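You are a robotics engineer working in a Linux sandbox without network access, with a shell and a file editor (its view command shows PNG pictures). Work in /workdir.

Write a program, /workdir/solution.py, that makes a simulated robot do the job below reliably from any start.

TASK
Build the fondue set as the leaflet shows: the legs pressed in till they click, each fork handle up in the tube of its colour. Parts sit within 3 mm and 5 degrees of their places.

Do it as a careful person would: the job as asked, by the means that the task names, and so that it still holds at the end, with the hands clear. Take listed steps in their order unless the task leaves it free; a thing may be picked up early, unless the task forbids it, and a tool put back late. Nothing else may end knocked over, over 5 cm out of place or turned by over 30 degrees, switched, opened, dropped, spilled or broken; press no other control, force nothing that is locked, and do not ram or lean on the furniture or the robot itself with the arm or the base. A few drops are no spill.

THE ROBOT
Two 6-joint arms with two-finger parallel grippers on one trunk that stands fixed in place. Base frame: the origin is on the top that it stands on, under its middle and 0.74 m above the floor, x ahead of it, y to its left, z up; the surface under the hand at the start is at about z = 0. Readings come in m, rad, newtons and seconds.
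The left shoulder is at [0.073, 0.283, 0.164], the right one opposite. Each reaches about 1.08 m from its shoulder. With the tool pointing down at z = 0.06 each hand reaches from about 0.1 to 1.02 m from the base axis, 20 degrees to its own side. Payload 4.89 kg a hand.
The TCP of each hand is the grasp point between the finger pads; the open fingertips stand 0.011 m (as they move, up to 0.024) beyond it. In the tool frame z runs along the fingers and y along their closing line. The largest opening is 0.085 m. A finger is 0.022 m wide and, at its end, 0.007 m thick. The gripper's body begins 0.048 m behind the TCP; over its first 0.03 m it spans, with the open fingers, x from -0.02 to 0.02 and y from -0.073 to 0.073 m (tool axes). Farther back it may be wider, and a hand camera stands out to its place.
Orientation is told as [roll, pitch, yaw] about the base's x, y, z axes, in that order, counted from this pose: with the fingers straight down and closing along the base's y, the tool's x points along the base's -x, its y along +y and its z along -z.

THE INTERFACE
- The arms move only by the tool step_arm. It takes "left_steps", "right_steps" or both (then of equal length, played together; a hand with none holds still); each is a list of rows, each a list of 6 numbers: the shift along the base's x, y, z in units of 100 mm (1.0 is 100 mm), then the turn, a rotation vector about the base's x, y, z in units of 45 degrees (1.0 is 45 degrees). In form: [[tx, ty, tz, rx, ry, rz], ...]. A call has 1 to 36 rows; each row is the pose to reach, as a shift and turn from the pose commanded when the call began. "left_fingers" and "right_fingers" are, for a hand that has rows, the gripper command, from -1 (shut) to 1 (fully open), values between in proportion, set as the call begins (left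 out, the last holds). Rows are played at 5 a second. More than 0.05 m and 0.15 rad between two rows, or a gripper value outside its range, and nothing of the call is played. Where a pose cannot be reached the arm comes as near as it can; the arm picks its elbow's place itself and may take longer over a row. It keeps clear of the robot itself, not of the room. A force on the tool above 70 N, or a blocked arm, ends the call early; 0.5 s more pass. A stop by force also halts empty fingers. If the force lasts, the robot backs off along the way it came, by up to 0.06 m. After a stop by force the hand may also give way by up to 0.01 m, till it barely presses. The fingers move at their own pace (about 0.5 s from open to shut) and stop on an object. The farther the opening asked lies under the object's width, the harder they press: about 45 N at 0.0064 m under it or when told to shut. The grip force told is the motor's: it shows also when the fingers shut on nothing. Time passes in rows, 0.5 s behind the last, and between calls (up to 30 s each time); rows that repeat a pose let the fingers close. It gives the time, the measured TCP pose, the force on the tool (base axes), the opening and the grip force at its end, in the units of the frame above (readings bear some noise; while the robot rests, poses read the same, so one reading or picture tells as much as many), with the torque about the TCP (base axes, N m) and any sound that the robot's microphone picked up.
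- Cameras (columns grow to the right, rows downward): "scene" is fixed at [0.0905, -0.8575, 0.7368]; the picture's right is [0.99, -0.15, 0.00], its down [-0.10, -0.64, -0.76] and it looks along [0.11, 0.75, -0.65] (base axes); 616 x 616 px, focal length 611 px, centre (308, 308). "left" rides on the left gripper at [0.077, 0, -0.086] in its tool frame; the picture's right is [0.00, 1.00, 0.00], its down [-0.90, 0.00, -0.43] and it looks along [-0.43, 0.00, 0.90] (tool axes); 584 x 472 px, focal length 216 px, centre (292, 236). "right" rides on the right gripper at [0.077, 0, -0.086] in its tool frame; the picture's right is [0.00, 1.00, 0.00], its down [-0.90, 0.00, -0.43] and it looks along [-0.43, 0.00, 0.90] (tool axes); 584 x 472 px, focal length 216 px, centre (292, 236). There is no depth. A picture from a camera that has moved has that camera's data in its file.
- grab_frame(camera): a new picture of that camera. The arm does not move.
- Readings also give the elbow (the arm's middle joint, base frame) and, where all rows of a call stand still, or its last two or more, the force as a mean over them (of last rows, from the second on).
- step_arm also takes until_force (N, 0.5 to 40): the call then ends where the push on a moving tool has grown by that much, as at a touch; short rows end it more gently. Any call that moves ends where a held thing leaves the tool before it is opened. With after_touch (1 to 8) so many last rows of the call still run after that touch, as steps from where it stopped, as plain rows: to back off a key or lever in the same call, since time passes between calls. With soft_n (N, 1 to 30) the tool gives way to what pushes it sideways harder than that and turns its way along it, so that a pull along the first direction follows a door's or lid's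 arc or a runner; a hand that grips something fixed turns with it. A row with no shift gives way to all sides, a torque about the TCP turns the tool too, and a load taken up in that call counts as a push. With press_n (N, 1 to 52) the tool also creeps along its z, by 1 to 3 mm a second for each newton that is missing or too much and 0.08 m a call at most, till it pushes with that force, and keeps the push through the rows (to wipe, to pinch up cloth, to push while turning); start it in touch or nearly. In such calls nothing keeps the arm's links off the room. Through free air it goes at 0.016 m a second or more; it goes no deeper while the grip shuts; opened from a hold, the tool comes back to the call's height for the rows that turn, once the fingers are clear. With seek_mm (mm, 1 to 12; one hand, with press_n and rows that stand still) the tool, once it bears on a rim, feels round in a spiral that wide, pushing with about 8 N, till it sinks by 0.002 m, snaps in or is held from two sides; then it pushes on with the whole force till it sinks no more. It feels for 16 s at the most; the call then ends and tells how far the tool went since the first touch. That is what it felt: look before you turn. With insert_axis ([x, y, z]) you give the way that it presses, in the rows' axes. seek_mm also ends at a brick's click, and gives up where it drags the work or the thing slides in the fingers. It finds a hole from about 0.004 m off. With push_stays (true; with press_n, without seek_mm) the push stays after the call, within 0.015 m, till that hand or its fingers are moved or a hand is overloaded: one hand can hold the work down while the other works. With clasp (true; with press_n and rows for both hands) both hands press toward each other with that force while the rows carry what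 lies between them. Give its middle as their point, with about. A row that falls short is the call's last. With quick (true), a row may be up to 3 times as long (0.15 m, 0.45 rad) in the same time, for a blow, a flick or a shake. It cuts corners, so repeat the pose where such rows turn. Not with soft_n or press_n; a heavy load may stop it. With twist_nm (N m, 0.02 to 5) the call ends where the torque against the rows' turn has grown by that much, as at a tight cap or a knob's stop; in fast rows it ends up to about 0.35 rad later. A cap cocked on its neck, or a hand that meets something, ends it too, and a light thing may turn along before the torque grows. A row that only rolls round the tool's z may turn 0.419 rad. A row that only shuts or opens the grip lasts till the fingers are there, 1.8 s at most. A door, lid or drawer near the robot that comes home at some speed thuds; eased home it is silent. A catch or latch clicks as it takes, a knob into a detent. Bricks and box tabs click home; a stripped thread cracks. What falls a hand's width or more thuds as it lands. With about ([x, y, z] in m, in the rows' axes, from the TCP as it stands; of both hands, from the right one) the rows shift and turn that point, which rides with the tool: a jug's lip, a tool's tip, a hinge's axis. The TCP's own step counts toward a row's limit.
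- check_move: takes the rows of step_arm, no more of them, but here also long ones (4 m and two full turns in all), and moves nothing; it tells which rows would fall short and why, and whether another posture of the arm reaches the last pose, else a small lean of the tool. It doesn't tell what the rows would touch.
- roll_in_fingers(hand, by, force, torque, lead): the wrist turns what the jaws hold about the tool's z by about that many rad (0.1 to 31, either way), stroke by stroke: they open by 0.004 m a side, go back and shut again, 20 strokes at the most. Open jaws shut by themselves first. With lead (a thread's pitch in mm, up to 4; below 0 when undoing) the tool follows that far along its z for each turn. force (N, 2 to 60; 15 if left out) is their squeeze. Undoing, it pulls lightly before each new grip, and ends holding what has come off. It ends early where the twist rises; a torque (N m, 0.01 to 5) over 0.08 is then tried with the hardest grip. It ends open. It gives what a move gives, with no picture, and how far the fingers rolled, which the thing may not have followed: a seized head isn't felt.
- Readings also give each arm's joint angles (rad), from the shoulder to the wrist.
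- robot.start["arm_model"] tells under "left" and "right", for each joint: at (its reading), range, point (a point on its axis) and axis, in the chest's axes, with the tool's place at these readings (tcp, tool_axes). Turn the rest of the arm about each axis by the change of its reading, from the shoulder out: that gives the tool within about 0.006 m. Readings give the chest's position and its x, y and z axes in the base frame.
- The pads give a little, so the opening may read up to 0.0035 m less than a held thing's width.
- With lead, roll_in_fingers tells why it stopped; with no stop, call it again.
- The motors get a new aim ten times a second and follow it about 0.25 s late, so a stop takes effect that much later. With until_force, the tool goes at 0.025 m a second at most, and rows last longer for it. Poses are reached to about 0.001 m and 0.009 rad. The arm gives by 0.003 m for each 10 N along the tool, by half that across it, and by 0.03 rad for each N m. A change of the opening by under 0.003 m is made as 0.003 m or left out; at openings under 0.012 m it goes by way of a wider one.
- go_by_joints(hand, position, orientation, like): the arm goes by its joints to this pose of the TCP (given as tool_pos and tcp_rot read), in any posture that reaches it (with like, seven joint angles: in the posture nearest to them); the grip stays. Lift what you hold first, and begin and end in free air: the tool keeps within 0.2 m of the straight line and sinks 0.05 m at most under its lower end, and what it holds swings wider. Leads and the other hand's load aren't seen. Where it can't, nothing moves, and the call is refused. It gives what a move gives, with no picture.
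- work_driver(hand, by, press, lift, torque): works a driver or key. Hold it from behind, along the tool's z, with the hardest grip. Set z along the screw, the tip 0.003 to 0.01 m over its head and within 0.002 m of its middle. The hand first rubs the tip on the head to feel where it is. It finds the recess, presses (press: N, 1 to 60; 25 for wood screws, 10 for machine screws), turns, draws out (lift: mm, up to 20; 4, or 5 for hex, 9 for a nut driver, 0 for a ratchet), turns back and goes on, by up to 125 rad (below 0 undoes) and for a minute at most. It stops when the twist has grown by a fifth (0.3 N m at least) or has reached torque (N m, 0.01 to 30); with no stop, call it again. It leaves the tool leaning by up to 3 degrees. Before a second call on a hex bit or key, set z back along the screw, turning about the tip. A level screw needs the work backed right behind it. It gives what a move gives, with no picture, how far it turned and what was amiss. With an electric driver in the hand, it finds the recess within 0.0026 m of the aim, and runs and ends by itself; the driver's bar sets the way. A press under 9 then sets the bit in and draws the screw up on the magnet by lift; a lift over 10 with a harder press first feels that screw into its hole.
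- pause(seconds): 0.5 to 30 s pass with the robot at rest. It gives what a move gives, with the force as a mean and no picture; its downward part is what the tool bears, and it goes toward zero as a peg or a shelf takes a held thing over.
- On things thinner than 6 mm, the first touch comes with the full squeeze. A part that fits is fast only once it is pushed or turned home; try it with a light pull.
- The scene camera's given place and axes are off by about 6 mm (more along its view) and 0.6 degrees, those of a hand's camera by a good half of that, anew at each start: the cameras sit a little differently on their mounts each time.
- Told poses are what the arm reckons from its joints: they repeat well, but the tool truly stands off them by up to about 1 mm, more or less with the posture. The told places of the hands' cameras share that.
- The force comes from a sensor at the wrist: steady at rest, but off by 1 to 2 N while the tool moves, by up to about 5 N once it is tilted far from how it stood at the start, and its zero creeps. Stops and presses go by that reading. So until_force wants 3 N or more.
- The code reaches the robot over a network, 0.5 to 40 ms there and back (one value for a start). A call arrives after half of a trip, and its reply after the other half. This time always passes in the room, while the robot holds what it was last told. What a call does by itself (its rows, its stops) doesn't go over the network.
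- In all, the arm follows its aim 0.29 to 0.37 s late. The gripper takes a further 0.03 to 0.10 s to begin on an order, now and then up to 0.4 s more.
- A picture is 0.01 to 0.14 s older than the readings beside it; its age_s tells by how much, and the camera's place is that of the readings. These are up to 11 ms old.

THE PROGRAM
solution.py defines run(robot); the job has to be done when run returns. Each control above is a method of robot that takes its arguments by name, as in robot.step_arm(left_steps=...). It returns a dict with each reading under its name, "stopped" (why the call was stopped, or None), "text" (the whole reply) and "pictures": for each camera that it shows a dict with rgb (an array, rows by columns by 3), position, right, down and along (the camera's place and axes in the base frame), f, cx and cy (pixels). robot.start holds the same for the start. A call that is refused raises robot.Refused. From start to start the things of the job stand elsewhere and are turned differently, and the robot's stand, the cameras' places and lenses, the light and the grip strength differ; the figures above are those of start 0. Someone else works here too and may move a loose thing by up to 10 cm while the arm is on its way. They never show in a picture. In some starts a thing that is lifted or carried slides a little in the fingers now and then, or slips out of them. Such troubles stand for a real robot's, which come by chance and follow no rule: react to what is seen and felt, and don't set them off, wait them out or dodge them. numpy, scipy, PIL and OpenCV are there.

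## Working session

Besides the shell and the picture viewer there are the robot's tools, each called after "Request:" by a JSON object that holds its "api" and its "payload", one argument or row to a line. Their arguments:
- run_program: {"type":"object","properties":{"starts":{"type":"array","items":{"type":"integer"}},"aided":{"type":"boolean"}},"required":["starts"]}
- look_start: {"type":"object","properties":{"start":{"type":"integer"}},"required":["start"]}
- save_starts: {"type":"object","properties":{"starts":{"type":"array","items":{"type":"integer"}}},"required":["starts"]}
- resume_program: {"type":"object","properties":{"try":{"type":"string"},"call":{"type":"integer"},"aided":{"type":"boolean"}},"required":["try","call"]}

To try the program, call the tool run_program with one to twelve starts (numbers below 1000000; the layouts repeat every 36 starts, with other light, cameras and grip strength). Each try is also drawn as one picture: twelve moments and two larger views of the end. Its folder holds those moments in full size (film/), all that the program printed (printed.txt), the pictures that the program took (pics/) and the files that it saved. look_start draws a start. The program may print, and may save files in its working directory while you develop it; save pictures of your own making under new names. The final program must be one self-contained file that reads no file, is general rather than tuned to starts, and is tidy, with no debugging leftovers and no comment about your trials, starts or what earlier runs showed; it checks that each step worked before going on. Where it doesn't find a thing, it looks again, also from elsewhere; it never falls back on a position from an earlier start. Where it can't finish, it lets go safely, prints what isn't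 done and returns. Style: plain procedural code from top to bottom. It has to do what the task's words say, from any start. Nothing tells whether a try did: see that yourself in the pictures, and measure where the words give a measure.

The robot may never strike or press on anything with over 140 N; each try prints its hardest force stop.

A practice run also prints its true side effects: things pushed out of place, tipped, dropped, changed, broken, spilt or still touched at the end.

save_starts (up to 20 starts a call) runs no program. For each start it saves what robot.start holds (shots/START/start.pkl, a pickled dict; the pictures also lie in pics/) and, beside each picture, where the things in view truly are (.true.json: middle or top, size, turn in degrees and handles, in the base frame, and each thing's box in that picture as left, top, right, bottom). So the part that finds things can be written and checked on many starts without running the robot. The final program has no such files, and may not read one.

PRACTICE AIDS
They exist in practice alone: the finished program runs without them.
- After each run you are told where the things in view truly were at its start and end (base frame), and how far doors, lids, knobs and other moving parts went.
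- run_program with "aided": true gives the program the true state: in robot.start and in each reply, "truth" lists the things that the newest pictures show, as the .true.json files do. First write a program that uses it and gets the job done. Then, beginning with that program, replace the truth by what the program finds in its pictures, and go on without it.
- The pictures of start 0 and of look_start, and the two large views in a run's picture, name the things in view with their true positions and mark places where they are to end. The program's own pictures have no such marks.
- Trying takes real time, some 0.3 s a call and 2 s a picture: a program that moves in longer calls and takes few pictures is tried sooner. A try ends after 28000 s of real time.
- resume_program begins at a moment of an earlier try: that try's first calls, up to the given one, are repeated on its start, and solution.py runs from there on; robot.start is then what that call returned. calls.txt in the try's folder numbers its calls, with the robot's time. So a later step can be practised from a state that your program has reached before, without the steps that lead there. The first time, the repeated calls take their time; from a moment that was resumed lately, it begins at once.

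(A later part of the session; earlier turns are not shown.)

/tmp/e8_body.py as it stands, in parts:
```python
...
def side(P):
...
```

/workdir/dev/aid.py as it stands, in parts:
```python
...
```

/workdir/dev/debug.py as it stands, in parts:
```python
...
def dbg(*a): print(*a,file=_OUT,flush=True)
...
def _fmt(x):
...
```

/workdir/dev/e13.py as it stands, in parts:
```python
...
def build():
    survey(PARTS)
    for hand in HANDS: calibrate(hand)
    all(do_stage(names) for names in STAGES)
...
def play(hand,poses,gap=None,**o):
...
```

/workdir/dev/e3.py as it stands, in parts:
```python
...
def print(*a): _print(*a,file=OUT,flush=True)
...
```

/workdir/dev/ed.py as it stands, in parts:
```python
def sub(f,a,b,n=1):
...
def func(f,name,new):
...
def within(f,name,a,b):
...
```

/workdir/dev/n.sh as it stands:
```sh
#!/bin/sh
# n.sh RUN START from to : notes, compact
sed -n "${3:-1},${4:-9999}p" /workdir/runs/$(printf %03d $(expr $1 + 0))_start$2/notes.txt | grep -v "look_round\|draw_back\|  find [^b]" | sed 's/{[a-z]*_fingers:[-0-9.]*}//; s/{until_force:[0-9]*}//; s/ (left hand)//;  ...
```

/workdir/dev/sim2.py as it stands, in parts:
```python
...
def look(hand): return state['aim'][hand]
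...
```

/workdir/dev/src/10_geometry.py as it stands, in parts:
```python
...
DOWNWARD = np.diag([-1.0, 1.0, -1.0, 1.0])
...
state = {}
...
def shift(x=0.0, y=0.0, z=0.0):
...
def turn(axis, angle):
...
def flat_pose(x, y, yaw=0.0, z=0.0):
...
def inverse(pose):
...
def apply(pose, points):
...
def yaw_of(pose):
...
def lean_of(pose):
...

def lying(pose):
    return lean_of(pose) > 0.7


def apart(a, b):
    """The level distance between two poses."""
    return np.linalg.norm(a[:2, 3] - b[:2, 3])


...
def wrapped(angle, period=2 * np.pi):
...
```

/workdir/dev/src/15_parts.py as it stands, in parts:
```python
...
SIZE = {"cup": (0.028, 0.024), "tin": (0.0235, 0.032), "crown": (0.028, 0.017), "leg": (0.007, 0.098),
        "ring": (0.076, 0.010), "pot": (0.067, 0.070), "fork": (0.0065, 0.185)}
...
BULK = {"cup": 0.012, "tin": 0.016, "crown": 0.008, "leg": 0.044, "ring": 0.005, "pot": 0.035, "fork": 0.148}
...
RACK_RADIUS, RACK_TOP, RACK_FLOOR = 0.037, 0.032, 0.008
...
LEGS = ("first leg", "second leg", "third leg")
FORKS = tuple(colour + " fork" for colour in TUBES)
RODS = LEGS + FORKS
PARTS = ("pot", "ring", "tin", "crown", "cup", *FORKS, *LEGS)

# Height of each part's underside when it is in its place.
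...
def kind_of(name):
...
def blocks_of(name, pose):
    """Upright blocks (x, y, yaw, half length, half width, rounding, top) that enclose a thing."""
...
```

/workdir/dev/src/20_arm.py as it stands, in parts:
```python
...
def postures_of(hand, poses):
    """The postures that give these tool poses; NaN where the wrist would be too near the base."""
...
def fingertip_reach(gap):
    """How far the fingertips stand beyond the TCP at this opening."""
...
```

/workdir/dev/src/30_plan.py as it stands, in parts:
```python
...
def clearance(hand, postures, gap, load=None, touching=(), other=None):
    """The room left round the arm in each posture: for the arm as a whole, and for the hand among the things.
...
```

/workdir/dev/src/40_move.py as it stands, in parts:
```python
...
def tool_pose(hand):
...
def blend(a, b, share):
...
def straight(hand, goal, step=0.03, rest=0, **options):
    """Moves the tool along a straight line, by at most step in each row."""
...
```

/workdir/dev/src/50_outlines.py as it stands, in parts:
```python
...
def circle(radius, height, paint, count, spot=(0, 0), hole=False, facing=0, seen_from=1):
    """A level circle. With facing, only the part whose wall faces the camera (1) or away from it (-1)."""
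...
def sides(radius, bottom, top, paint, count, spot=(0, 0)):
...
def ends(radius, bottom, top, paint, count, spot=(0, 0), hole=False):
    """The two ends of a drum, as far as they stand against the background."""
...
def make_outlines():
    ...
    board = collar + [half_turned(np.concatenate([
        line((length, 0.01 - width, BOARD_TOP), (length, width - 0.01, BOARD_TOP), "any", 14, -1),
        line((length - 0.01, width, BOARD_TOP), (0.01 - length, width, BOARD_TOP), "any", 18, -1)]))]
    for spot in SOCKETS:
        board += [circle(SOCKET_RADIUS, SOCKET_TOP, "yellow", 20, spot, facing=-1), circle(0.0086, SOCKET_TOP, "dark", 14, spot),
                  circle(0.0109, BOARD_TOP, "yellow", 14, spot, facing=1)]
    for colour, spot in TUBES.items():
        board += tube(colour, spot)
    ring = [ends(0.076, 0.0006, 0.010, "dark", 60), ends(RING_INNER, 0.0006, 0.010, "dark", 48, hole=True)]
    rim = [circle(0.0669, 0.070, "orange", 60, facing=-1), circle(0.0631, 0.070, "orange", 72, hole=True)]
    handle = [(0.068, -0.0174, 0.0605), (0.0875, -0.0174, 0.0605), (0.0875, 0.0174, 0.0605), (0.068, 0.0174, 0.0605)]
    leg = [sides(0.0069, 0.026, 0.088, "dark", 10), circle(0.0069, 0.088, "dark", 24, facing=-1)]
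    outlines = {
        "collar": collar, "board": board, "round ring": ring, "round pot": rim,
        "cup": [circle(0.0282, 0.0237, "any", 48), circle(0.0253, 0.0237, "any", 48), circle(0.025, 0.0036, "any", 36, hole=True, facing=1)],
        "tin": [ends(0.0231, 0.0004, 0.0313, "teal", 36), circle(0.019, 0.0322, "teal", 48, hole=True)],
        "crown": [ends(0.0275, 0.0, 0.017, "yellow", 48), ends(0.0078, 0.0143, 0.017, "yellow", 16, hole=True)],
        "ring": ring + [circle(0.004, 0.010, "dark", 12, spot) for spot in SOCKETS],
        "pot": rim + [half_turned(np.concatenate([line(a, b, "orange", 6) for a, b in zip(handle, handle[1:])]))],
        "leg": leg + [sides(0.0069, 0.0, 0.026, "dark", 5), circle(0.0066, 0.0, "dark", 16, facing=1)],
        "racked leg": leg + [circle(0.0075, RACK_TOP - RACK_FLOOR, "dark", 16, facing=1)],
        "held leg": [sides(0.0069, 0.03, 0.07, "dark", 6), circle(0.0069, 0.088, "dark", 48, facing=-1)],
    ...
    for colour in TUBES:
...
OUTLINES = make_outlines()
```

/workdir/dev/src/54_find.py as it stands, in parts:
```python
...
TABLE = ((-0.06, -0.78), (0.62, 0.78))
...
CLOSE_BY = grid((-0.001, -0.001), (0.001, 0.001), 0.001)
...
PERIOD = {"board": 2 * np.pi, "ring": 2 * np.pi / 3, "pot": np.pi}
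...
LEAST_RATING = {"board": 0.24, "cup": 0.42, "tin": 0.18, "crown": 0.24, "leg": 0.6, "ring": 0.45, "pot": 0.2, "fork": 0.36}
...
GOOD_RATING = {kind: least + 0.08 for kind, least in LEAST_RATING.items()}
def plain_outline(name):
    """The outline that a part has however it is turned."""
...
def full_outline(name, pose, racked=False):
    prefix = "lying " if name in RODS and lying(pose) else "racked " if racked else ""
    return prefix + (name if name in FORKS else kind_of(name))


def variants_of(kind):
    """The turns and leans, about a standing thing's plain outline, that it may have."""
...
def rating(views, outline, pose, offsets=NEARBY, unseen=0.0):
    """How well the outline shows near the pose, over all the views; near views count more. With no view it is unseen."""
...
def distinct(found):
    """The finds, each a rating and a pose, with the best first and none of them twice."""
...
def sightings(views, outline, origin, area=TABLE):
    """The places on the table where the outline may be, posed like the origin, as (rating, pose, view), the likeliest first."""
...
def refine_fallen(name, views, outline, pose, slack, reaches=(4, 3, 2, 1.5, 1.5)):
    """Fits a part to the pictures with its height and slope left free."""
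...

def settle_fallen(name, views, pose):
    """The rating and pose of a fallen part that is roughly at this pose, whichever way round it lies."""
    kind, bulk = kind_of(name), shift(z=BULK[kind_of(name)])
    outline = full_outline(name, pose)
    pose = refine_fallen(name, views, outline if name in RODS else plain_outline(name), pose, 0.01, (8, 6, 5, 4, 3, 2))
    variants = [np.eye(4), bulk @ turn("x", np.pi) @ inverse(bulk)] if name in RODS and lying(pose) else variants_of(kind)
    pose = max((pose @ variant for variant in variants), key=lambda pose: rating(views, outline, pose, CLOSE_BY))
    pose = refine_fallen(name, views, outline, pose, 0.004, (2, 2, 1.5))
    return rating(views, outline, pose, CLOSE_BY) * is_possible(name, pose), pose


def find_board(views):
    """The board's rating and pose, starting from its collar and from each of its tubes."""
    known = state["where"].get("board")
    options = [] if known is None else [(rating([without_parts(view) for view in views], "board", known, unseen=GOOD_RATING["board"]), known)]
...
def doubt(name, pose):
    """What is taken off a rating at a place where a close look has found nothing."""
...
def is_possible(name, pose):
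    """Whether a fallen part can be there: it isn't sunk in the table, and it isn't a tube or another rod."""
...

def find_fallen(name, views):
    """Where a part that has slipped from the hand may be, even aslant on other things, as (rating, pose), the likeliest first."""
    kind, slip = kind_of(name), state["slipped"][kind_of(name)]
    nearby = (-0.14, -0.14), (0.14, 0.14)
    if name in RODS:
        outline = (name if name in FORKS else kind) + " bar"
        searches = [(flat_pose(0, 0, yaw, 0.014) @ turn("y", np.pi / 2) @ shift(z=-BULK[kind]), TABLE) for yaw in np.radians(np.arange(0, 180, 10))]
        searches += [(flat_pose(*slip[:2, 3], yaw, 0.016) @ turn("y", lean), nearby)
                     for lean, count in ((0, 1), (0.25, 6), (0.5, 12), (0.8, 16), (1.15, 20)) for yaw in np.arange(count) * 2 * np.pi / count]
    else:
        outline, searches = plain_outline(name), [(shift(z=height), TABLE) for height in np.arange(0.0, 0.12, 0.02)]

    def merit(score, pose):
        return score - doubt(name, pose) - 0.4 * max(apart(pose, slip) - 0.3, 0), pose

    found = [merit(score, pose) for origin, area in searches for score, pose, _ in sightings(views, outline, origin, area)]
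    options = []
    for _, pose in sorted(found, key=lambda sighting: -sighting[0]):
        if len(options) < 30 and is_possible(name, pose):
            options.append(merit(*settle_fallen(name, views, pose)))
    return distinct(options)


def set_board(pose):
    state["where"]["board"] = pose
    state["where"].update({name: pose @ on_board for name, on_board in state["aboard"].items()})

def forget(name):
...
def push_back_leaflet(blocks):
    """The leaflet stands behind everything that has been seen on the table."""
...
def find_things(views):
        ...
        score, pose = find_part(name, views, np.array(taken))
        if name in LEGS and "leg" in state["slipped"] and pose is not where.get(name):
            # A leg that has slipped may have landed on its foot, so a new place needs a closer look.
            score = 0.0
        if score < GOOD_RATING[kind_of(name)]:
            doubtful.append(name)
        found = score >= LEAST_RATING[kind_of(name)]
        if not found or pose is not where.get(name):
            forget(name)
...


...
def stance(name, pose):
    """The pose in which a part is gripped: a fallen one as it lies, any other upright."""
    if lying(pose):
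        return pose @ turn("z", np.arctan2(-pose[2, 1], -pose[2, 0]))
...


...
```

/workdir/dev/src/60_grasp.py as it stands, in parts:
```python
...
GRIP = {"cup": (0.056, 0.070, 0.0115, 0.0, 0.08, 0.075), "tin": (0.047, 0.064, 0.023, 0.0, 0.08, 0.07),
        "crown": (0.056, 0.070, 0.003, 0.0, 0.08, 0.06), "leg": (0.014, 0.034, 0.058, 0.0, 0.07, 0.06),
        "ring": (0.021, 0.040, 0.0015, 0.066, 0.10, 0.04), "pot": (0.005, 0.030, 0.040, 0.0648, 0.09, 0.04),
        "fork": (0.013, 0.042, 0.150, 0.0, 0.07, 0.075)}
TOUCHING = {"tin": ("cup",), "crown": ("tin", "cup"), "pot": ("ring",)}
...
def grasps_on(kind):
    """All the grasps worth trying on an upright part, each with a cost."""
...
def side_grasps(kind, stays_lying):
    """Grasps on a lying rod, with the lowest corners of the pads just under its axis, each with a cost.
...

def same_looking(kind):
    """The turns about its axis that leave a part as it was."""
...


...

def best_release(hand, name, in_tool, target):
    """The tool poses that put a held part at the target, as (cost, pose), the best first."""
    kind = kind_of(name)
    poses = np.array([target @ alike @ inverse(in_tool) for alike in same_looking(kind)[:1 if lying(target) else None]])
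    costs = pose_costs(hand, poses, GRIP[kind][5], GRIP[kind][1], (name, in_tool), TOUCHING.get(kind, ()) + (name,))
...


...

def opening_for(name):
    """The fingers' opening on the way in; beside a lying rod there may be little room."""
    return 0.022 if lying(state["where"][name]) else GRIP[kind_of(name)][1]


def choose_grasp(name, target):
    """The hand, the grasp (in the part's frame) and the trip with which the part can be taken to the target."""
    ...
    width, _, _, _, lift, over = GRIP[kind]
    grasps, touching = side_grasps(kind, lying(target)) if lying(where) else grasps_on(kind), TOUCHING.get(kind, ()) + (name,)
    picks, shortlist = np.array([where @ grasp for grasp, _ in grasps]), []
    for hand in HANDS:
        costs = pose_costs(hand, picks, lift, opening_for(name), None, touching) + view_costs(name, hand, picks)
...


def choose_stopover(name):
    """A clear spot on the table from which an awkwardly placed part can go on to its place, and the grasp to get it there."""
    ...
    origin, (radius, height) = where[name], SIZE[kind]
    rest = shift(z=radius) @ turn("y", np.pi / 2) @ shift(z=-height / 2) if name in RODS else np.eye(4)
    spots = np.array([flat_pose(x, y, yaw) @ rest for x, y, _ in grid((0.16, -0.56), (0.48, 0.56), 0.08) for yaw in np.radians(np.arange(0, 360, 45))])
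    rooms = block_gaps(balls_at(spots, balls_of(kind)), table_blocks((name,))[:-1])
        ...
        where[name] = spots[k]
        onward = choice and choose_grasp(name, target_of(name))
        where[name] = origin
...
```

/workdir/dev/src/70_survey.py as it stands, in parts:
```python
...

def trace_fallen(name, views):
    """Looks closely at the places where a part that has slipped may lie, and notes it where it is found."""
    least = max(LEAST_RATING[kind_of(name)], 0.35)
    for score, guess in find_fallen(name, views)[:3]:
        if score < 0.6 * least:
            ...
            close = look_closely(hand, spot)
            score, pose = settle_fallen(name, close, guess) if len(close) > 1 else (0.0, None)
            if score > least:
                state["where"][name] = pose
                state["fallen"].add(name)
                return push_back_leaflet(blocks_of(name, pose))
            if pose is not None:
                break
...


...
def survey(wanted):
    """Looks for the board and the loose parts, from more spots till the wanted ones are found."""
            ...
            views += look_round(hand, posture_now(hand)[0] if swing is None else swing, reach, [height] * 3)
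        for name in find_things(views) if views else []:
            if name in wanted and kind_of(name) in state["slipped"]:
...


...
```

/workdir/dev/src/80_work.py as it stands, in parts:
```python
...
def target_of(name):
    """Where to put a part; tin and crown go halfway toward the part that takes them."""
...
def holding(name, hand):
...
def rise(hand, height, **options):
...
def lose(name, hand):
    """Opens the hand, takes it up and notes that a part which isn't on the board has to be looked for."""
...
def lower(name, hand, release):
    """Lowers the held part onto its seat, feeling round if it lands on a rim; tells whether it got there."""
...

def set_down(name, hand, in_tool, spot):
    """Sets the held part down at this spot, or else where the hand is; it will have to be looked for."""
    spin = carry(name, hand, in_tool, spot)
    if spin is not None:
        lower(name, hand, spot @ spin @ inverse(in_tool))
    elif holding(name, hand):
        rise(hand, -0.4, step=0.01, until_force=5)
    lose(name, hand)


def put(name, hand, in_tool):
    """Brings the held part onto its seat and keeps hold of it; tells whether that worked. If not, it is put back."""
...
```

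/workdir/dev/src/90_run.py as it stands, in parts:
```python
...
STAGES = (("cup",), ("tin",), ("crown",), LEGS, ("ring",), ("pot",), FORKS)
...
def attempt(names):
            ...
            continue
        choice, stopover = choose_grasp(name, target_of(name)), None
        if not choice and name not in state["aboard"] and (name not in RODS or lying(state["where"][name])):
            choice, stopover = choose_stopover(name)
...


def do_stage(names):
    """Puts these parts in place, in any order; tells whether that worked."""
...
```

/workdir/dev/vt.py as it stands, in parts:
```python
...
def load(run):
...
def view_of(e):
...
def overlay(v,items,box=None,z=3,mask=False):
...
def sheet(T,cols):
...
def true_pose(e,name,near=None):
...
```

```bash
cd /workdir; W=150 sh dev/n.sh 23 79 257 275 | grep -v "^#" | cut -c1-150;  W=150 sh dev/n.sh 23 54 259 275 | grep -v "^#" | cut -c1-150; OPENBLAS_NUM_THREADS=1 python3 - <<'E'
exec(open('/workdir/dev/vt.py').read())
T=[]
for s in (79,54):
    L=load(f'/workdir/runs/023_start{s}'); I=[i for i,e in enumerate(L) if e['tag'].endswith(' pot')][:5]
    for i in I[1:4]:
        e=L[i]; state['mount']=e['mount']; v=view_of(e); P=true_pose(e,'pot'); T.append(cv2.resize(overlay(v,[(OUTLINES['pot'],P)],z=2,mask=True)[:800],None,fx=.5,fy=.5,interpolation=cv2.INTER_AREA))
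sheet(T,3)
E
```

```text
>>> install [pot right <-56.1 32.4 64.1 y60.0 l180.0> None]
locate pot v54 score 0.77 <419.1 -287.0 0.0 y69.0 l0.0> ERR -1.9 -0.0 -0.0 yaw 0.0
locate pot v55 score 0.56 <419.6 -287.0 0.0 y67.0 l0.0> ERR -1.4 -0.0 0.0 yaw -2.0
locate pot v56 score 0.57 <416.6 -287.7 0.0 y67.7 l0.0> ERR -1.4 -0.7 -0.0 yaw -2.3
grip [pot right <-56.1 32.4 64.1 y60.0 l180.0> v54] -> <1.4 61.3 65.9 y60.9 l179.2>  
lift_out [pot right] -> True  
held_pose pot v57 score 0.14 -> 0.59 SLID [0.238 -2.49 -0.737] <351.2 -34.2 140.8 y164.0 l2.1> ERR -0.4 -2.1 0.7 yaw -5.0 tilt 2
board v57 True score 0.28 share 0.27 ERR -1.1 -1.8 -0.3 yaw -0.0
held_pose pot v58 score 0.55 -> 0.55  <350.1 -33.9 117.7 y164.0 l0.1> ERR 0.0 -1.9 0.7 yaw -4.0 tilt 1
board v58 True score 0.32 share 0.28 ERR -0.9 -1.4 -0.3 yaw -0.0
>>> install [pot right <-56.1 32.4 64.1 y60.0 l180.0> None]
locate pot v54 score 0.79 <381.2 -260.3 0.0 y76.8 l0.0> ERR -0.8 0.7 0.0 yaw -0.2
locate pot v55 score 0.57 <381.6 -260.2 0.0 y74.6 l0.0> ERR -0.4 0.8 -0.0 yaw -2.4
locate pot v56 score 0.60 <380.5 -260.0 0.0 y74.6 l0.0> ERR 0.5 1.0 0.0 yaw -3.4
grip [pot right <-56.1 32.4 64.1 y60.0 l180.0> v54] -> <1.3 63.6 65.5 y62.0 l179.2>  
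lift_out [pot right] -> True  
held_pose pot v57 score 0.17 -> 0.63 SLID [1.503 -0.874 -1.025] <372.6 -15.6 140.9 y-176.8 l1.6> ERR -0.2 0.9 -0.1 yaw -4.8 tilt 2
board v57 True score 0.30 share 0.28 ERR -0.6 -0.2 -0.3 yaw -0.4
held_pose pot v58 score 0.63 -> 0.63  <371.9 -15.8 117.2 y-176.3 l0.5> ERR -0.2 0.5 0.2 yaw -4.3
board v58 True score 0.31 share 0.28 ERR -0.1 0.0 -0.3 yaw -0.5
```

View /tmp/f.jpg

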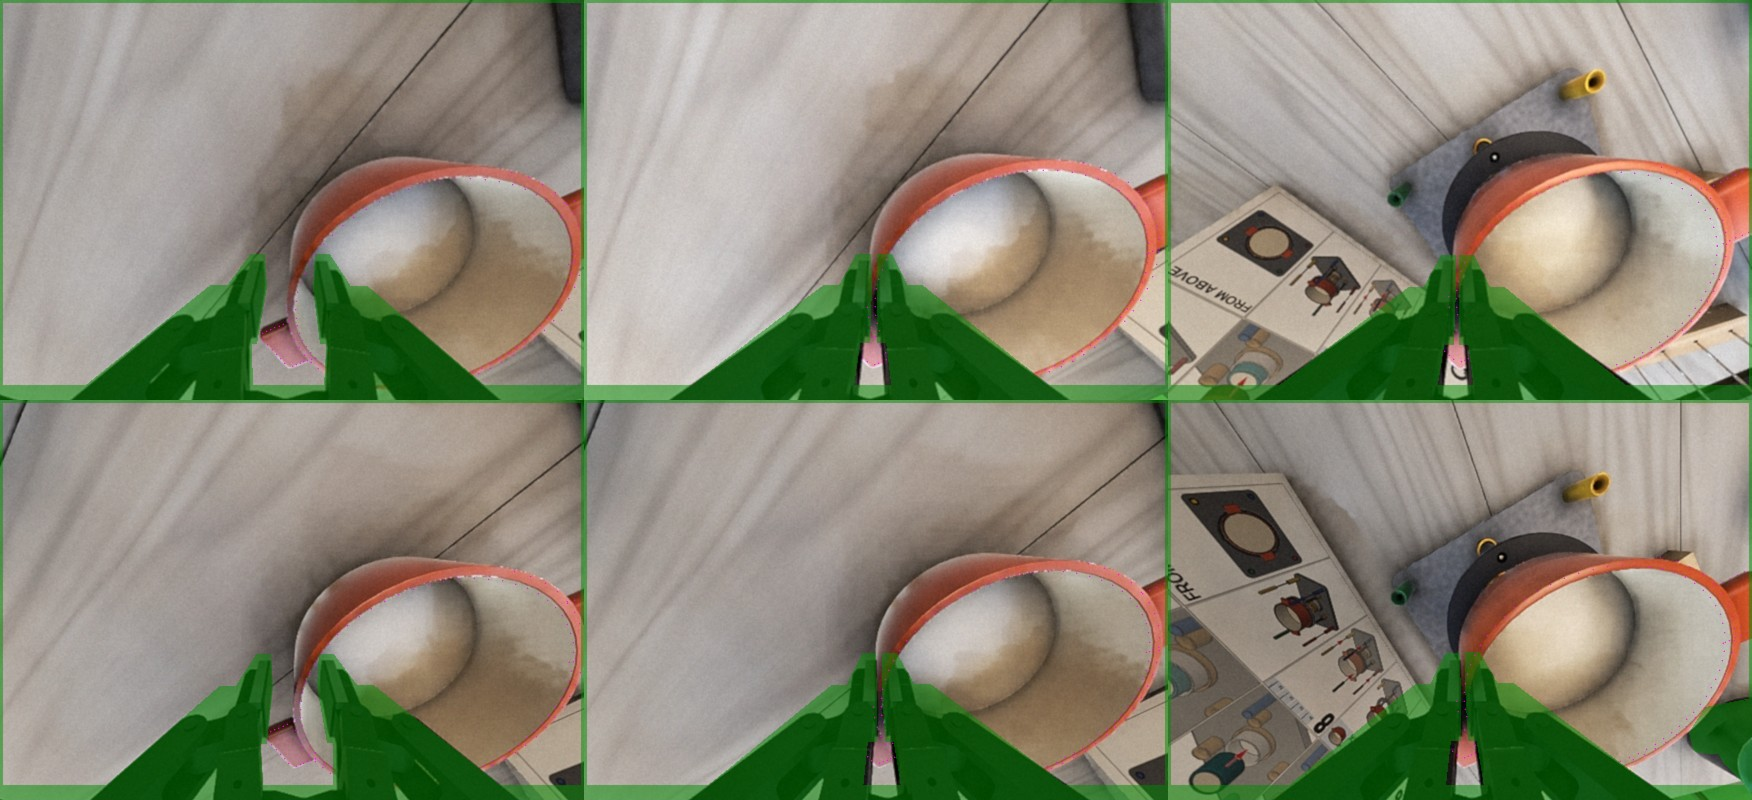

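```bash
cd /workdir; OPENBLAS_NUM_THREADS=1 python3 - <<'E'
exec(open('/workdir/dev/vt.py').read())
for run in sorted(glob.glob('/workdir/runs/02[23]_*')+glob.glob('/workdir/runs/017_*')):
    L=load(run); I=[i for i,e in enumerate(L) if e['tag'].endswith(' pot') and e['tag'].startswith('put')]
    for i in I[::2]:
        out=[]
        for e in L[i-2:i+2]:
            t=[t for t in e['truth'] if 'caquelon' in t['name']][0]; T=e['tool']; ty=np.degrees(np.arctan2(-T[0,1],T[1,1])); d=np.array(t['centre'][:2])-T[:2,3]
            out.append('y%.1f c%.1f,%.1f'%(wrapped(t['yaw']-ty,180),*(turn('z',-np.radians(ty))[:2,:2]@d*1000)))
        print(run[-2:],e['hand'][0],' | '.join(out))
E
```

```text
37 l y29.9 c-0.1,-65.3 | y32.0 c3.3,-63.1 | y31.9 c3.1,-62.1 | y32.0 c3.1,-63.1
38 l y29.9 c-0.6,65.2 | y30.1 c-1.1,63.8 | y31.0 c-1.0,63.3 | y31.0 c-1.5,63.6
40 r y45.3 c-0.4,-65.6 | y45.3 c-0.4,-63.1 | y44.2 c-0.9,-63.0 | y43.8 c-0.7,-63.9
41 r y44.3 c0.2,-65.0 | y44.6 c0.0,-63.0 | y44.8 c-0.6,-63.4 | y44.3 c0.2,-63.2
48 r y60.9 c-0.8,-65.2 | y60.7 c-1.6,-63.8 | y60.2 c-1.5,-62.9 | y60.3 c-1.6,-64.1
49 r y45.8 c0.4,-65.3 | y45.8 c0.8,-63.0 | y45.2 c0.0,-62.4 | y45.7 c0.6,-64.5
50 l y-44.7 c1.1,64.8 | y-43.6 c0.5,63.1 | y-43.8 c0.4,62.8 | y-44.2 c0.2,64.0
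51 r y-60.1 c-0.1,-65.0 | y-57.9 c1.3,-63.6 | y-57.3 c1.8,-63.1 | y-57.3 c2.3,-63.7
52 r y60.7 c0.1,-65.4 | y59.4 c-1.1,-63.9 | y59.3 c-1.4,-62.1 | y58.8 c-1.1,-63.6
53 r y-45.4 c0.8,-64.1 | y-45.5 c0.1,-63.6 | y-45.7 c0.1,-62.5 | y-45.7 c0.9,-64.1
54 r y-59.9 c1.2,65.1 | y-58.5 c-1.0,63.4 | y-57.4 c-2.2,63.3 | y-57.8 c-1.8,64.0
54 r y-44.3 c0.7,-65.8 | y-44.8 c-0.2,-63.4 | y-44.5 c0.0,-62.8 | y-44.0 c0.6,-63.9
72 r y60.2 c-1.1,-64.6 | y58.8 c-1.4,-63.7 | y59.1 c-1.7,-63.7 | y58.5 c-1.4,-63.6
73 l y28.8 c0.8,-63.7 | y30.9 c2.7,-62.6 | y30.4 c2.3,-62.7 | y30.3 c1.8,-62.4
74 l y30.5 c-0.3,64.8 | y30.5 c-0.4,63.5 | y31.3 c-1.1,63.2 | y31.4 c-1.1,64.5
75 r y-59.9 c-1.2,63.4 | y-58.2 c-2.1,62.6 | y-57.2 c-2.4,63.7 | y-57.2 c-2.0,64.0
75 r y-60.2 c-0.4,-65.0 | y-59.1 c0.1,-63.5 | y-59.5 c0.5,-62.6 | y-59.0 c0.9,-63.2
79 r y-59.9 c1.2,66.3 | y-58.6 c-1.2,63.8 | y-55.8 c-0.8,62.7 | y-56.8 c-0.9,63.9
79 r y-61.1 c-0.1,-64.8 | y-59.6 c1.7,-62.9 | y-57.1 c2.6,-62.5 | y-56.9 c2.3,-63.7
80 r y-44.6 c0.4,63.8 | y-44.6 c0.2,64.0 | y-44.4 c0.5,63.3 | y-43.9 c0.1,64.1
81 r y-14.5 c-0.1,64.8 | y-13.0 c-0.8,63.6 | y-12.8 c-1.3,62.7 | y-12.8 c-1.5,63.9
82 r y29.7 c-1.5,-64.7 | y32.0 c0.9,-62.9 | y33.5 c0.4,-63.5 | y34.1 c0.9,-64.7
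83 r y-30.7 c-0.0,-65.8 | y-31.9 c-1.8,-63.4 | y-32.4 c-1.0,-63.3 | y-32.4 c-0.6,-63.5
```

```bash
cd /workdir; python3 - <<'E'
exec(open('dev/ed.py').read())
within('60_grasp.py','grasps_on','''        for yaw in np.radians(np.arange(0, 360, 15)):
''','''        # The pot's wall has 32 flats; gripped between two of them, it would turn as the pads close.
        for yaw in np.radians(np.arange(0, 360, 11.25 if kind == "pot" else 15)):
''')
within('54_find.py','locate','''    if name in RODS and name in state["aboard"]:''','''    if name == "pot" and not any_turn:
        # From the grasp the handles are hardly in view, so the turn stays as it was seen from above.
        outline = "round pot"
    if name in RODS and name in state["aboard"]:''')
within('80_work.py','grip','view, tool, outline = look(hand), tool_pose(hand), full_outline(name, seen)','view, tool, outline = look(hand), tool_pose(hand), "round pot" if name == "pot" else full_outline(name, seen)')
E
OPENBLAS_NUM_THREADS=1 python3 - <<'E'
exec(open('/workdir/dev/vt.py').read())
T=[]
for run,key in (('021_start47','tin'),('021_start44','tin')):
    L=load('/workdir/runs/'+run); C=[]
    for e in L:
        for t in e['truth']:
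            if t['name']=='fuel tin' and t['tilt']>50: C.append((np.linalg.norm(np.array(e['pic']['position'])-t['centre']),e,t))
    C.sort(key=lambda c:c[0]); print(C[0][2])
    for d,e,t in C[:2]:
        state['mount']=e['mount']; v=view_of(e); T.append(overlay(v,[(circle(.0001,0,'any',8,seen_from=1).astype(np.float32),shift(*t['centre']))],box=(300,300),z=3))
L=load('/workdir/runs/023_start79')
for n in ('cup','tin','crown'):
  for e in [e for e in L if e['tag'].endswith(' '+n)][:1]+[e for e in L if e['tag'].endswith(' '+n)][3:4]:
    state['mount']=e['mount']; v=view_of(e); T.append(overlay(v,[(circle(.0001,0.01,'any',8).astype(np.float32),true_pose(e,n))],box=(300,300),z=2))
sheet(T,5)
E
```

```text
{'name': 'fuel tin', 'centre': [0.35, -0.067, 0.032], 'size': [0.047, 0.047, 0.032], 'yaw': -130.0, 'tilt': 180, 'foot_top_z': [0.016, 0.048]}
{'name': 'fuel tin', 'centre': [0.367, -0.087, 0.039], 'size': [0.047, 0.047, 0.032], 'yaw': -68.0, 'tilt': 90, 'foot_top_z': [0.011, 0.067]}
```

View /tmp/f.jpg

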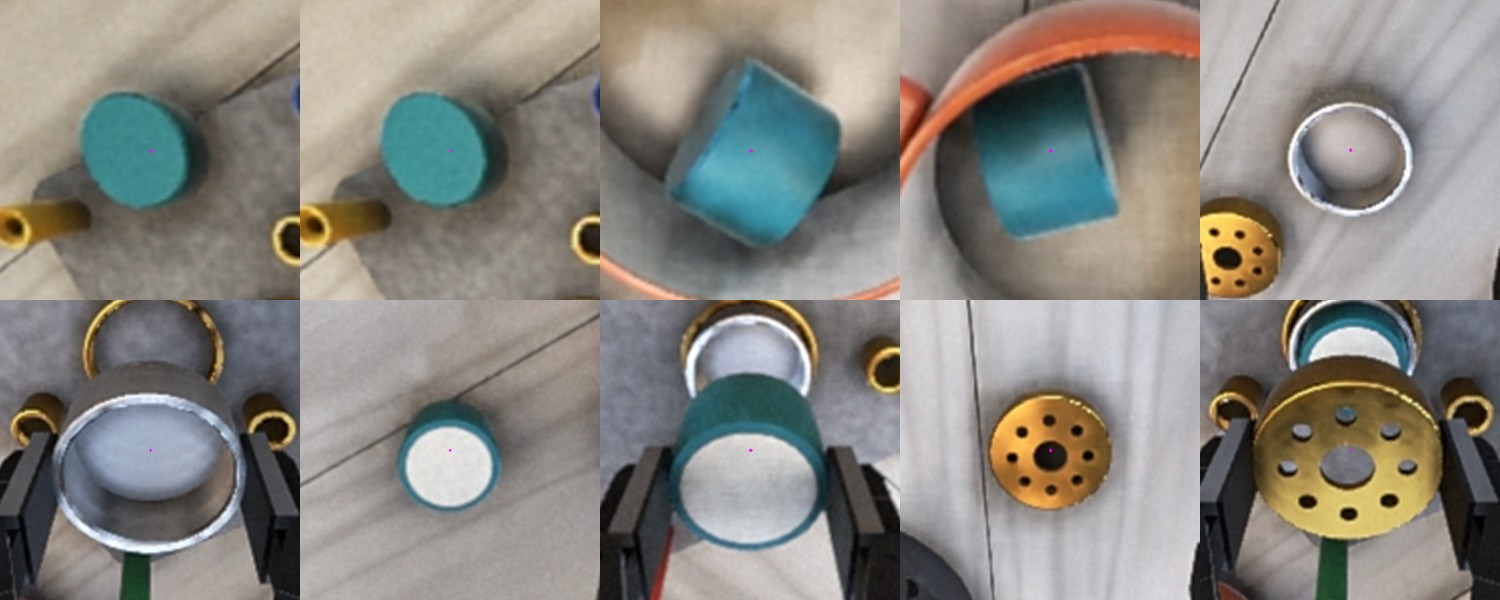

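```bash
cd /workdir; cp -r dev/src dev/src_023; python3 - <<'E'
exec(open('dev/ed.py').read())
func('10_geometry.py','lying','''
def lying(pose):
    return lean_of(pose) > 0.7


def upside_down(pose):
    return lean_of(pose) > 2.4
''')
sub('15_parts.py','RODS = LEGS + FORKS\n','RODS = LEGS + FORKS\nDRUMS = ("cup", "tin", "crown")\n')
# outlines
sub('50_outlines.py','''        "cup": [circle(0.0282, 0.0237, "any", 48), circle(0.0253, 0.0237, "any", 48), circle(0.025, 0.0036, "any", 36, hole=True, facing=1)],
        "tin": [ends(0.0231, 0.0004, 0.0313, "teal", 36), circle(0.019, 0.0322, "teal", 48, hole=True)],
        "crown": [ends(0.0275, 0.0, 0.017, "yellow", 48), ends(0.0078, 0.0143, 0.017, "yellow", 16, hole=True)],
''','''        "cup face": cup[1:], "tin face": tin[1:], "crown face": crown[1:], "cup": cup, "tin": tin, "crown": crown,
        "lying cup": cup[:2] + [ends(0.0282, 0.0, 0.0237, "any", 36), sides(0.0282, 0.0, 0.0237, "any", 8)],
        "lying tin": tin + [sides(0.0234, 0.0, 0.032, "teal", 10)], "lying crown": crown + [sides(0.0276, 0.0, 0.017, "yellow", 6)],
''')
sub('50_outlines.py','''    ring = [ends(0.076''','''    cup = [circle(0.0282, 0.0237, "any", 48), circle(0.0253, 0.0237, "any", 48), circle(0.025, 0.0036, "any", 36, hole=True, facing=1)]
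    tin = [ends(0.0231, 0.0004, 0.0313, "teal", 36), circle(0.019, 0.0322, "teal", 48, hole=True)]
    crown = [ends(0.0275, 0.0, 0.017, "yellow", 48), ends(0.0078, 0.0143, 0.017, "yellow", 16, hole=True)]
    ring = [ends(0.076''')
within('54_find.py','full_outline','name in RODS and lying(pose)','name in RODS + DRUMS and lying(pose)')
func('54_find.py','settle_fallen','''
def settle_fallen(name, views, pose):
    """The rating and pose of a fallen part that is roughly at this pose, whichever way round it lies."""
    kind, bulk = kind_of(name), shift(z=BULK[kind_of(name)])
    flip = bulk @ turn("x", np.pi) @ inverse(bulk)
    pose = refine_fallen(name, views, plain_outline(name) if name in PERIOD else full_outline(name, pose), pose, 0.01, (8, 6, 5, 4, 3, 2))
    if name in DRUMS:
        pose = max(pose, pose @ flip, key=lambda pose: rating(views, name + " face", pose, CLOSE_BY, unseen=0.2))
    else:
        variants = [np.eye(4), flip] if name in RODS and lying(pose) else variants_of(kind)
        pose = max((pose @ variant for variant in variants), key=lambda pose: rating(views, full_outline(name, pose), pose, CLOSE_BY))
    pose = refine_fallen(name, views, full_outline(name, pose), pose, 0.004, (2, 2, 1.5))
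    return rating(views, full_outline(name, pose), pose, CLOSE_BY) * is_possible(name, pose), pose
''')
func('54_find.py','find_fallen','''
def find_fallen(name, views):
    """Where a part that has slipped from the hand may be, even aslant on other things, as (rating, pose), the likeliest first."""
    kind, slip = kind_of(name), state["slipped"][kind_of(name)]
    radius, height = SIZE[kind]
    on_side = [flat_pose(0, 0, yaw, radius + 0.007) @ turn("y", np.pi / 2) @ shift(z=-BULK[kind]) for yaw in np.radians(np.arange(0, 180, 10))]
    if name in RODS:
        outline = (name if name in FORKS else kind) + " bar"
        searches = [(outline, origin, TABLE) for origin in on_side]
        searches += [(outline, flat_pose(*slip[:2, 3], yaw, 0.016) @ turn("y", lean), ((-0.14, -0.14), (0.14, 0.14)))
                     for lean, count in ((0, 1), (0.25, 6), (0.5, 12), (0.8, 16), (1.15, 20)) for yaw in np.arange(count) * 2 * np.pi / count]
    else:
        searches = [(plain_outline(name), shift(z=level), TABLE) for level in np.arange(0.0, 0.12, 0.02)]
    if name in DRUMS:
        searches += [("lying " + name, origin, TABLE) for origin in on_side[::2] + [shift(z=height + 0.007) @ turn("x", np.pi)]]

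    def merit(score, pose):
        return score - doubt(name, pose) - 0.4 * max(apart(pose, slip) - 0.3, 0), pose

    found = [merit(score, pose) for wanted in searches for score, pose, _ in sightings(views, *wanted)]
    options = []
    for _, pose in sorted(found, key=lambda sighting: -sighting[0]):
        if len(options) < 30 and is_possible(name, pose):
            options.append(merit(*settle_fallen(name, views, pose)))
    return distinct(options)
''')
within('54_find.py','find_things','''        if name in LEGS and "leg" in state["slipped"] and pose is not where.get(name):
            # A leg that has slipped may have landed on its foot, so a new place needs a closer look.
            score = 0.0
        if score < GOOD_RATING[kind_of(name)]:
            doubtful.append(name)
        found = score >= LEAST_RATING[kind_of(name)]
''','''        # What has slipped may have landed any way up, a leg even on its foot, so a new place needs a closer look.
        landed = kind_of(name) in state["slipped"] and pose is not where.get(name)
        if landed or score < GOOD_RATING[kind_of(name)]:
            doubtful.append(name)
        found = score >= LEAST_RATING[kind_of(name)] and not (landed and name in LEGS)
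''')
within('54_find.py','stance','if lying(pose):','if lying(pose) and not upside_down(pose):')
within('70_survey.py','trace_fallen','''                state["where"][name] = pose
                state["fallen"].add(name)
                return push_back_leaflet(blocks_of(name, pose))
''','''                return note_landed(name, pose)
''')
sub('70_survey.py','def trace_fallen(','''def note_landed(name, pose):
    """Notes where a part has come to rest: upright on the table or in its rack, or else as fallen."""
    forget(name)
    rack, level = state["where"].get(name + "'s rack"), lean_of(pose) < 0.1
    if level and rack is not None and apart(rack, pose) < 0.008:
        pose = flat_pose(*pose[:2, 3], 0, RACK_FLOOR)
    elif level and name not in RODS and apply(pose, [0, 0, SIZE[name][1]])[2] < SIZE[name][1] + 0.004:
        pose = flat_pose(*pose[:2, 3], yaw_of(pose))
    else:
        state["fallen"].add(name)
    state["where"][name] = pose
    push_back_leaflet(blocks_of(name, pose))


def trace_fallen(''')
sub('60_grasp.py','def same_looking(','''def turning_grasps(kind, overturned):
    """Slanting grasps that turn a drum from its side onto its underside, or else from its top onto its side."""
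    near_tips = shift(z=0.008 - fingertip_reach(GRIP[kind][0]))
    grasps = [(shift(z=0.017) @ turn("y", -angle) @ DOWNWARD @ near_tips @ turn("z", roll), 3 * abs(angle - 0.8))
              for angle in np.radians([35, 45, 55]) for roll in (0, np.pi)]
    if not overturned:
        return grasps
    return [(spin @ shift(z=SIZE[kind][1]) @ turn("x", np.pi) @ grasp, cost) for spin in same_looking(kind)[::2] for grasp, cost in grasps]


def same_looking(''')
within('60_grasp.py','best_release','[:1 if lying(target) else None]','[:1 if name in RODS and lying(target) else None]')
within('60_grasp.py','opening_for','0.022 if lying(','0.022 if name in RODS and lying(')
within('60_grasp.py','choose_grasp','''    grasps, touching = side_grasps(kind, lying(target)) if lying(where) else grasps_on(kind), TOUCHING.get(kind, ()) + (name,)
    picks, shortlist = np.array([where @ grasp for grasp, _ in grasps]), []
''','''    if not lying(where):
        grasps = grasps_on(kind)
    else:
        grasps = side_grasps(kind, lying(target)) if name in RODS else turning_grasps(kind, upside_down(where))
    picks, shortlist, touching = np.array([where @ grasp for grasp, _ in grasps]), [], TOUCHING.get(kind, ()) + (name,)
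''')
within('60_grasp.py','choose_stopover','''    rest = shift(z=radius) @ turn("y", np.pi / 2) @ shift(z=-height / 2) if name in RODS else np.eye(4)
''','''    on_side = name in RODS or upside_down(origin)
    rest = shift(z=radius) @ turn("y", np.pi / 2) @ shift(z=-height / 2) if on_side else np.eye(4)
''')
within('60_grasp.py','choose_stopover','choose_grasp(name, target_of(name))','choose_grasp(name, shift(*spots[k][:2, 3]) if on_side and name not in RODS else target_of(name))')
within('90_run.py','attempt','''        choice, stopover = choose_grasp(name, target_of(name)), None
''','''        tumbled = name not in RODS and lying(state["where"][name])
        choice, stopover = None if tumbled else choose_grasp(name, target_of(name)), None
''')
func('80_work.py','set_down','''
def set_down(name, hand, in_tool, spot):
    """Sets the held part down at this spot, or else where the hand is; it will have to be looked at again."""
    spin = carry(name, hand, in_tool, spot)
    if spin is None and holding(name, hand):
        rise(hand, -0.4, step=0.01, until_force=5)
    arrived = spin is not None and lower(name, hand, spot @ spin @ inverse(in_tool))
    lose(name, hand)
    if arrived:
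        note_landed(name, spot)
''')
E
cat > dev/e14.py <<'E'
# ---- development probe: tumbles the drums on purpose, once each
CAP=2500; STAGES=STAGES[:3]
_done=set(); _carry=carry
def carry(name,hand,in_tool,target):
    if name in _done: return _carry(name,hand,in_tool,target)
    _done.add(name); rng=np.random.default_rng([int(abs(state['robot'].start['right_tool_pos'][0]*1e4)),len(_done)])
    rise(hand,.08); a=state['aim'][hand]
    for sign in (1,-1):
        ang=rng.uniform(.9,1.3); g=a@turn('y',sign*ang)
        if min(x.min() for x in clearance(hand,postures_of(hand,[blend(a,g,k/6) for k in range(7)]),.06,(name,in_tool)))>0: straight(hand,g); break
    play(hand,[state['aim'][hand]]*6,.085); dbg('DROPPED',name,'carry',_fmt(state['aim'][hand])); straight(hand,a,gap=0.0)
    return None
def build():
    survey(PARTS)
    all(do_stage(names) for names in STAGES)
E
sh dev/build.sh dev/e14.py; sed -i "s/for hand in HANDS: calibrate(hand)/pass/" dev/e12.py dev/e13.py
```

```text
1777 solution.py
```

Request:
{"api": "run_program", "payload": {
  "starts": [44,47,48,53],
  "aided": true
}}

```text
start 44: the program ran to its end; ended at 495 s after 203 calls; force stops 0; side effects: none; picture: runs/024_start44/film.png
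truly, at the start (base frame, m): basalt board middle [0.349, 0.103, 0.036], turned 180.0 degrees; burner cup middle [0.131, -0.031, 0.012], turned 106.0 degrees; fuel tin middle [0.315, -0.276, 0.016], turned -79.0 degrees; stand ring middle [0.342, 0.331, 0.005], turned -75.0 degrees; enamel caquelon middle [0.39, -0.108, 0.035], turned 156.0 degrees; blue dipping fork middle [0.39, 0.493, 0.101], turned -82.0 degrees; yellow dipping fork middle [0.444, 0.5, 0.101], turned -82.0 degrees; red dipping fork middle [0.499, 0.507, 0.101], turned -82.0 degrees; stand leg middle [0.118, 0.27, 0.057], turned 118.0 degrees; stand leg middle [0.142, 0.22, 0.057], turned 116.0 degrees; stand leg middle [0.166, 0.17, 0.057], turned 116.0 degrees; leaflet middle [0.644, 0.089, 0.133], turned -86.0 degrees
truly, at the end (base frame, m): basalt board middle [0.349, 0.103, 0.036], turned 180.0 degrees; burner cup middle [0.349, 0.103, 0.028], turned -117.0 degrees; fuel tin middle [0.349, 0.103, 0.036], turned -125.0 degrees; flame crown middle [0.349, 0.103, 0.049], turned 48.0 degrees; stand ring middle [0.342, 0.331, 0.005], turned -75.0 degrees; enamel caquelon middle [0.39, -0.108, 0.035], turned 156.0 degrees; green dipping fork middle [0.335, 0.485, 0.101], turned -82.0 degrees; yellow dipping fork middle [0.444, 0.5, 0.101], turned -82.0 degrees; red dipping fork middle [0.499, 0.507, 0.101], turned -82.0 degrees; stand leg middle [0.118, 0.27, 0.057], turned 118.0 degrees; stand leg middle [0.142, 0.22, 0.057], turned 116.0 degrees; stand leg middle [0.166, 0.17, 0.057], turned 116.0 degrees; leg rack middle [0.142, 0.22, 0.016], turned -64.0 degrees
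The fondue set is built.

start 47: the program ran to its end; ended at 860 s after 353 calls; force stops 0; side effects: none; picture: runs/024_start47/film.png
truly, at the start (base frame, m): basalt board middle [0.234, -0.059, 0.036], turned -11.0 degrees; fuel tin middle [0.457, -0.06, 0.016], turned -8.0 degrees; flame crown middle [0.148, -0.285, 0.009], turned -118.0 degrees; stand ring middle [0.326, 0.2, 0.005], turned 133.0 degrees; enamel caquelon middle [0.313, -0.347, 0.035], turned 0.0 degrees; green dipping fork middle [0.343, 0.363, 0.101], turned -52.0 degrees; blue dipping fork middle [0.386, 0.397, 0.101], turned -52.0 degrees; yellow dipping fork middle [0.429, 0.432, 0.101], turned -52.0 degrees; red dipping fork middle [0.472, 0.466, 0.101], turned -52.0 degrees; stand leg middle [0.142, 0.212, 0.057], turned 81.0 degrees; stand leg middle [0.134, 0.157, 0.057], turned 81.0 degrees; stand leg middle [0.126, 0.103, 0.057], turned 81.0 degrees; leaflet middle [0.646, -0.054, 0.133], turned -94.0 degrees; fork rack middle [0.408, 0.415, 0.016], turned 38.0 degrees
truly, at the end (base frame, m): basalt board middle [0.234, -0.059, 0.036], turned -11.0 degrees; burner cup middle [0.235, -0.059, 0.028], turned 39.0 degrees; fuel tin middle [0.235, -0.06, 0.036], turned -38.0 degrees; flame crown middle [0.105, -0.239, 0.028], turned 0.0 degrees; stand ring middle [0.326, 0.2, 0.005], turned 133.0 degrees; enamel caquelon middle [0.314, -0.347, 0.035], turned 1.0 degrees; green dipping fork middle [0.343, 0.363, 0.101], turned -52.0 degrees; blue dipping fork middle [0.386, 0.397, 0.101], turned -52.0 degrees; yellow dipping fork middle [0.429, 0.432, 0.101], turned -52.0 degrees; red dipping fork middle [0.472, 0.466, 0.101], turned -52.0 degrees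; stand leg middle [0.142, 0.212, 0.057], turned 81.0 degrees; stand leg middle [0.134, 0.157, 0.057], turned 81.0 degrees; stand leg middle [0.126, 0.103, 0.057], turned 81.0 degrees; leg rack middle [0.134, 0.157, 0.016], turned -99.0 degrees
Not done, these parts are not in place: crown

start 48: the program ran to its end; ended at 525 s after 223 calls; force stops 0; side effects: none; picture: runs/024_start48/film.png
truly, at the start (base frame, m): basalt board middle [0.323, 0.174, 0.036], turned 2.0 degrees; burner cup middle [0.306, -0.209, 0.012], turned -136.0 degrees; fuel tin middle [0.285, -0.097, 0.016], turned 33.0 degrees; flame crown middle [0.083, -0.079, 0.009], turned 163.0 degrees; stand ring middle [0.425, 0.397, 0.005], turned -71.0 degrees; enamel caquelon middle [0.427, -0.063, 0.035], turned -90.0 degrees; green dipping fork middle [0.168, 0.565, 0.101], turned -77.0 degrees; blue dipping fork middle [0.221, 0.578, 0.101], turned -77.0 degrees; yellow dipping fork middle [0.275, 0.59, 0.101], turned -77.0 degrees; red dipping fork middle [0.328, 0.603, 0.101], turned -77.0 degrees; stand leg middle [0.209, 0.456, 0.057], turned 97.0 degrees; stand leg middle [0.215, 0.401, 0.057], turned 97.0 degrees; stand leg middle [0.222, 0.346, 0.057], turned 97.0 degrees; fork rack middle [0.248, 0.584, 0.016], turned 13.0 degrees; leaflet middle [0.652, 0.23, 0.133], turned -88.0 degrees; leg rack middle [0.215, 0.401, 0.016], turned -83.0 degrees
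truly, at the end (base frame, m): basalt board middle [0.323, 0.174, 0.036], turned 2.0 degrees; burner cup middle [0.323, 0.174, 0.028], turned -84.0 degrees; fuel tin middle [0.324, 0.174, 0.036], turned 67.0 degrees; flame crown middle [0.069, -0.033, 0.009], turned -125.0 degrees; stand ring middle [0.425, 0.397, 0.005], turned -71.0 degrees; enamel caquelon middle [0.427, -0.063, 0.035], turned -90.0 degrees; green dipping fork middle [0.168, 0.565, 0.101], turned -77.0 degrees; blue dipping fork middle [0.221, 0.578, 0.101], turned -77.0 degrees; stand leg middle [0.209, 0.456, 0.057], turned 97.0 degrees; stand leg middle [0.215, 0.401, 0.057], turned 97.0 degrees; stand leg middle [0.222, 0.346, 0.057], turned 97.0 degrees; leg rack middle [0.215, 0.401, 0.016], turned -83.0 degrees
Not done, these parts are not in place: crown

start 53: the program ran to its end; ended at 672 s after 280 calls; force stops 0; side effects: none; picture: runs/024_start53/film.png
truly, at the start (base frame, m): basalt board middle [0.378, -0.033, 0.036], turned 170.0 degrees; burner cup middle [0.323, -0.335, 0.012], turned 46.0 degrees; fuel tin middle [0.121, -0.057, 0.016], turned -66.0 degrees; flame crown middle [0.335, -0.206, 0.009], turned 141.0 degrees; stand ring middle [0.398, 0.22, 0.005], turned 92.0 degrees; enamel caquelon middle [0.255, -0.512, 0.035], turned -90.0 degrees; green dipping fork middle [0.268, 0.362, 0.101], turned -76.0 degrees; blue dipping fork middle [0.321, 0.375, 0.101], turned -76.0 degrees; yellow dipping fork middle [0.374, 0.389, 0.101], turned -76.0 degrees; red dipping fork middle [0.428, 0.402, 0.101], turned -76.0 degrees; stand leg middle [0.23, 0.26, 0.057], turned 72.0 degrees; stand leg middle [0.213, 0.208, 0.057], turned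 72.0 degrees; stand leg middle [0.196, 0.155, 0.057], turned 72.0 degrees; leaflet middle [0.658, -0.057, 0.133], turned -89.0 degrees; fork rack middle [0.348, 0.382, 0.016], turned 14.0 degrees
truly, at the end (base frame, m): basalt board middle [0.378, -0.033, 0.036], turned 170.0 degrees; burner cup middle [0.379, -0.033, 0.028], turned 2.0 degrees; fuel tin middle [0.379, -0.033, 0.036], turned -81.0 degrees; flame crown middle [0.378, -0.033, 0.049], turned 169.0 degrees; stand ring middle [0.398, 0.22, 0.005], turned 92.0 degrees; enamel caquelon middle [0.255, -0.512, 0.035], turned -90.0 degrees; red dipping fork middle [0.428, 0.402, 0.101], turned -76.0 degrees; stand leg middle [0.23, 0.26, 0.057], turned 72.0 degrees; stand leg middle [0.213, 0.208, 0.057], turned 72.0 degrees; stand leg middle [0.196, 0.155, 0.057], turned 72.0 degrees; leg rack middle [0.213, 0.208, 0.016], turned -108.0 degrees
The fondue set is built.
```

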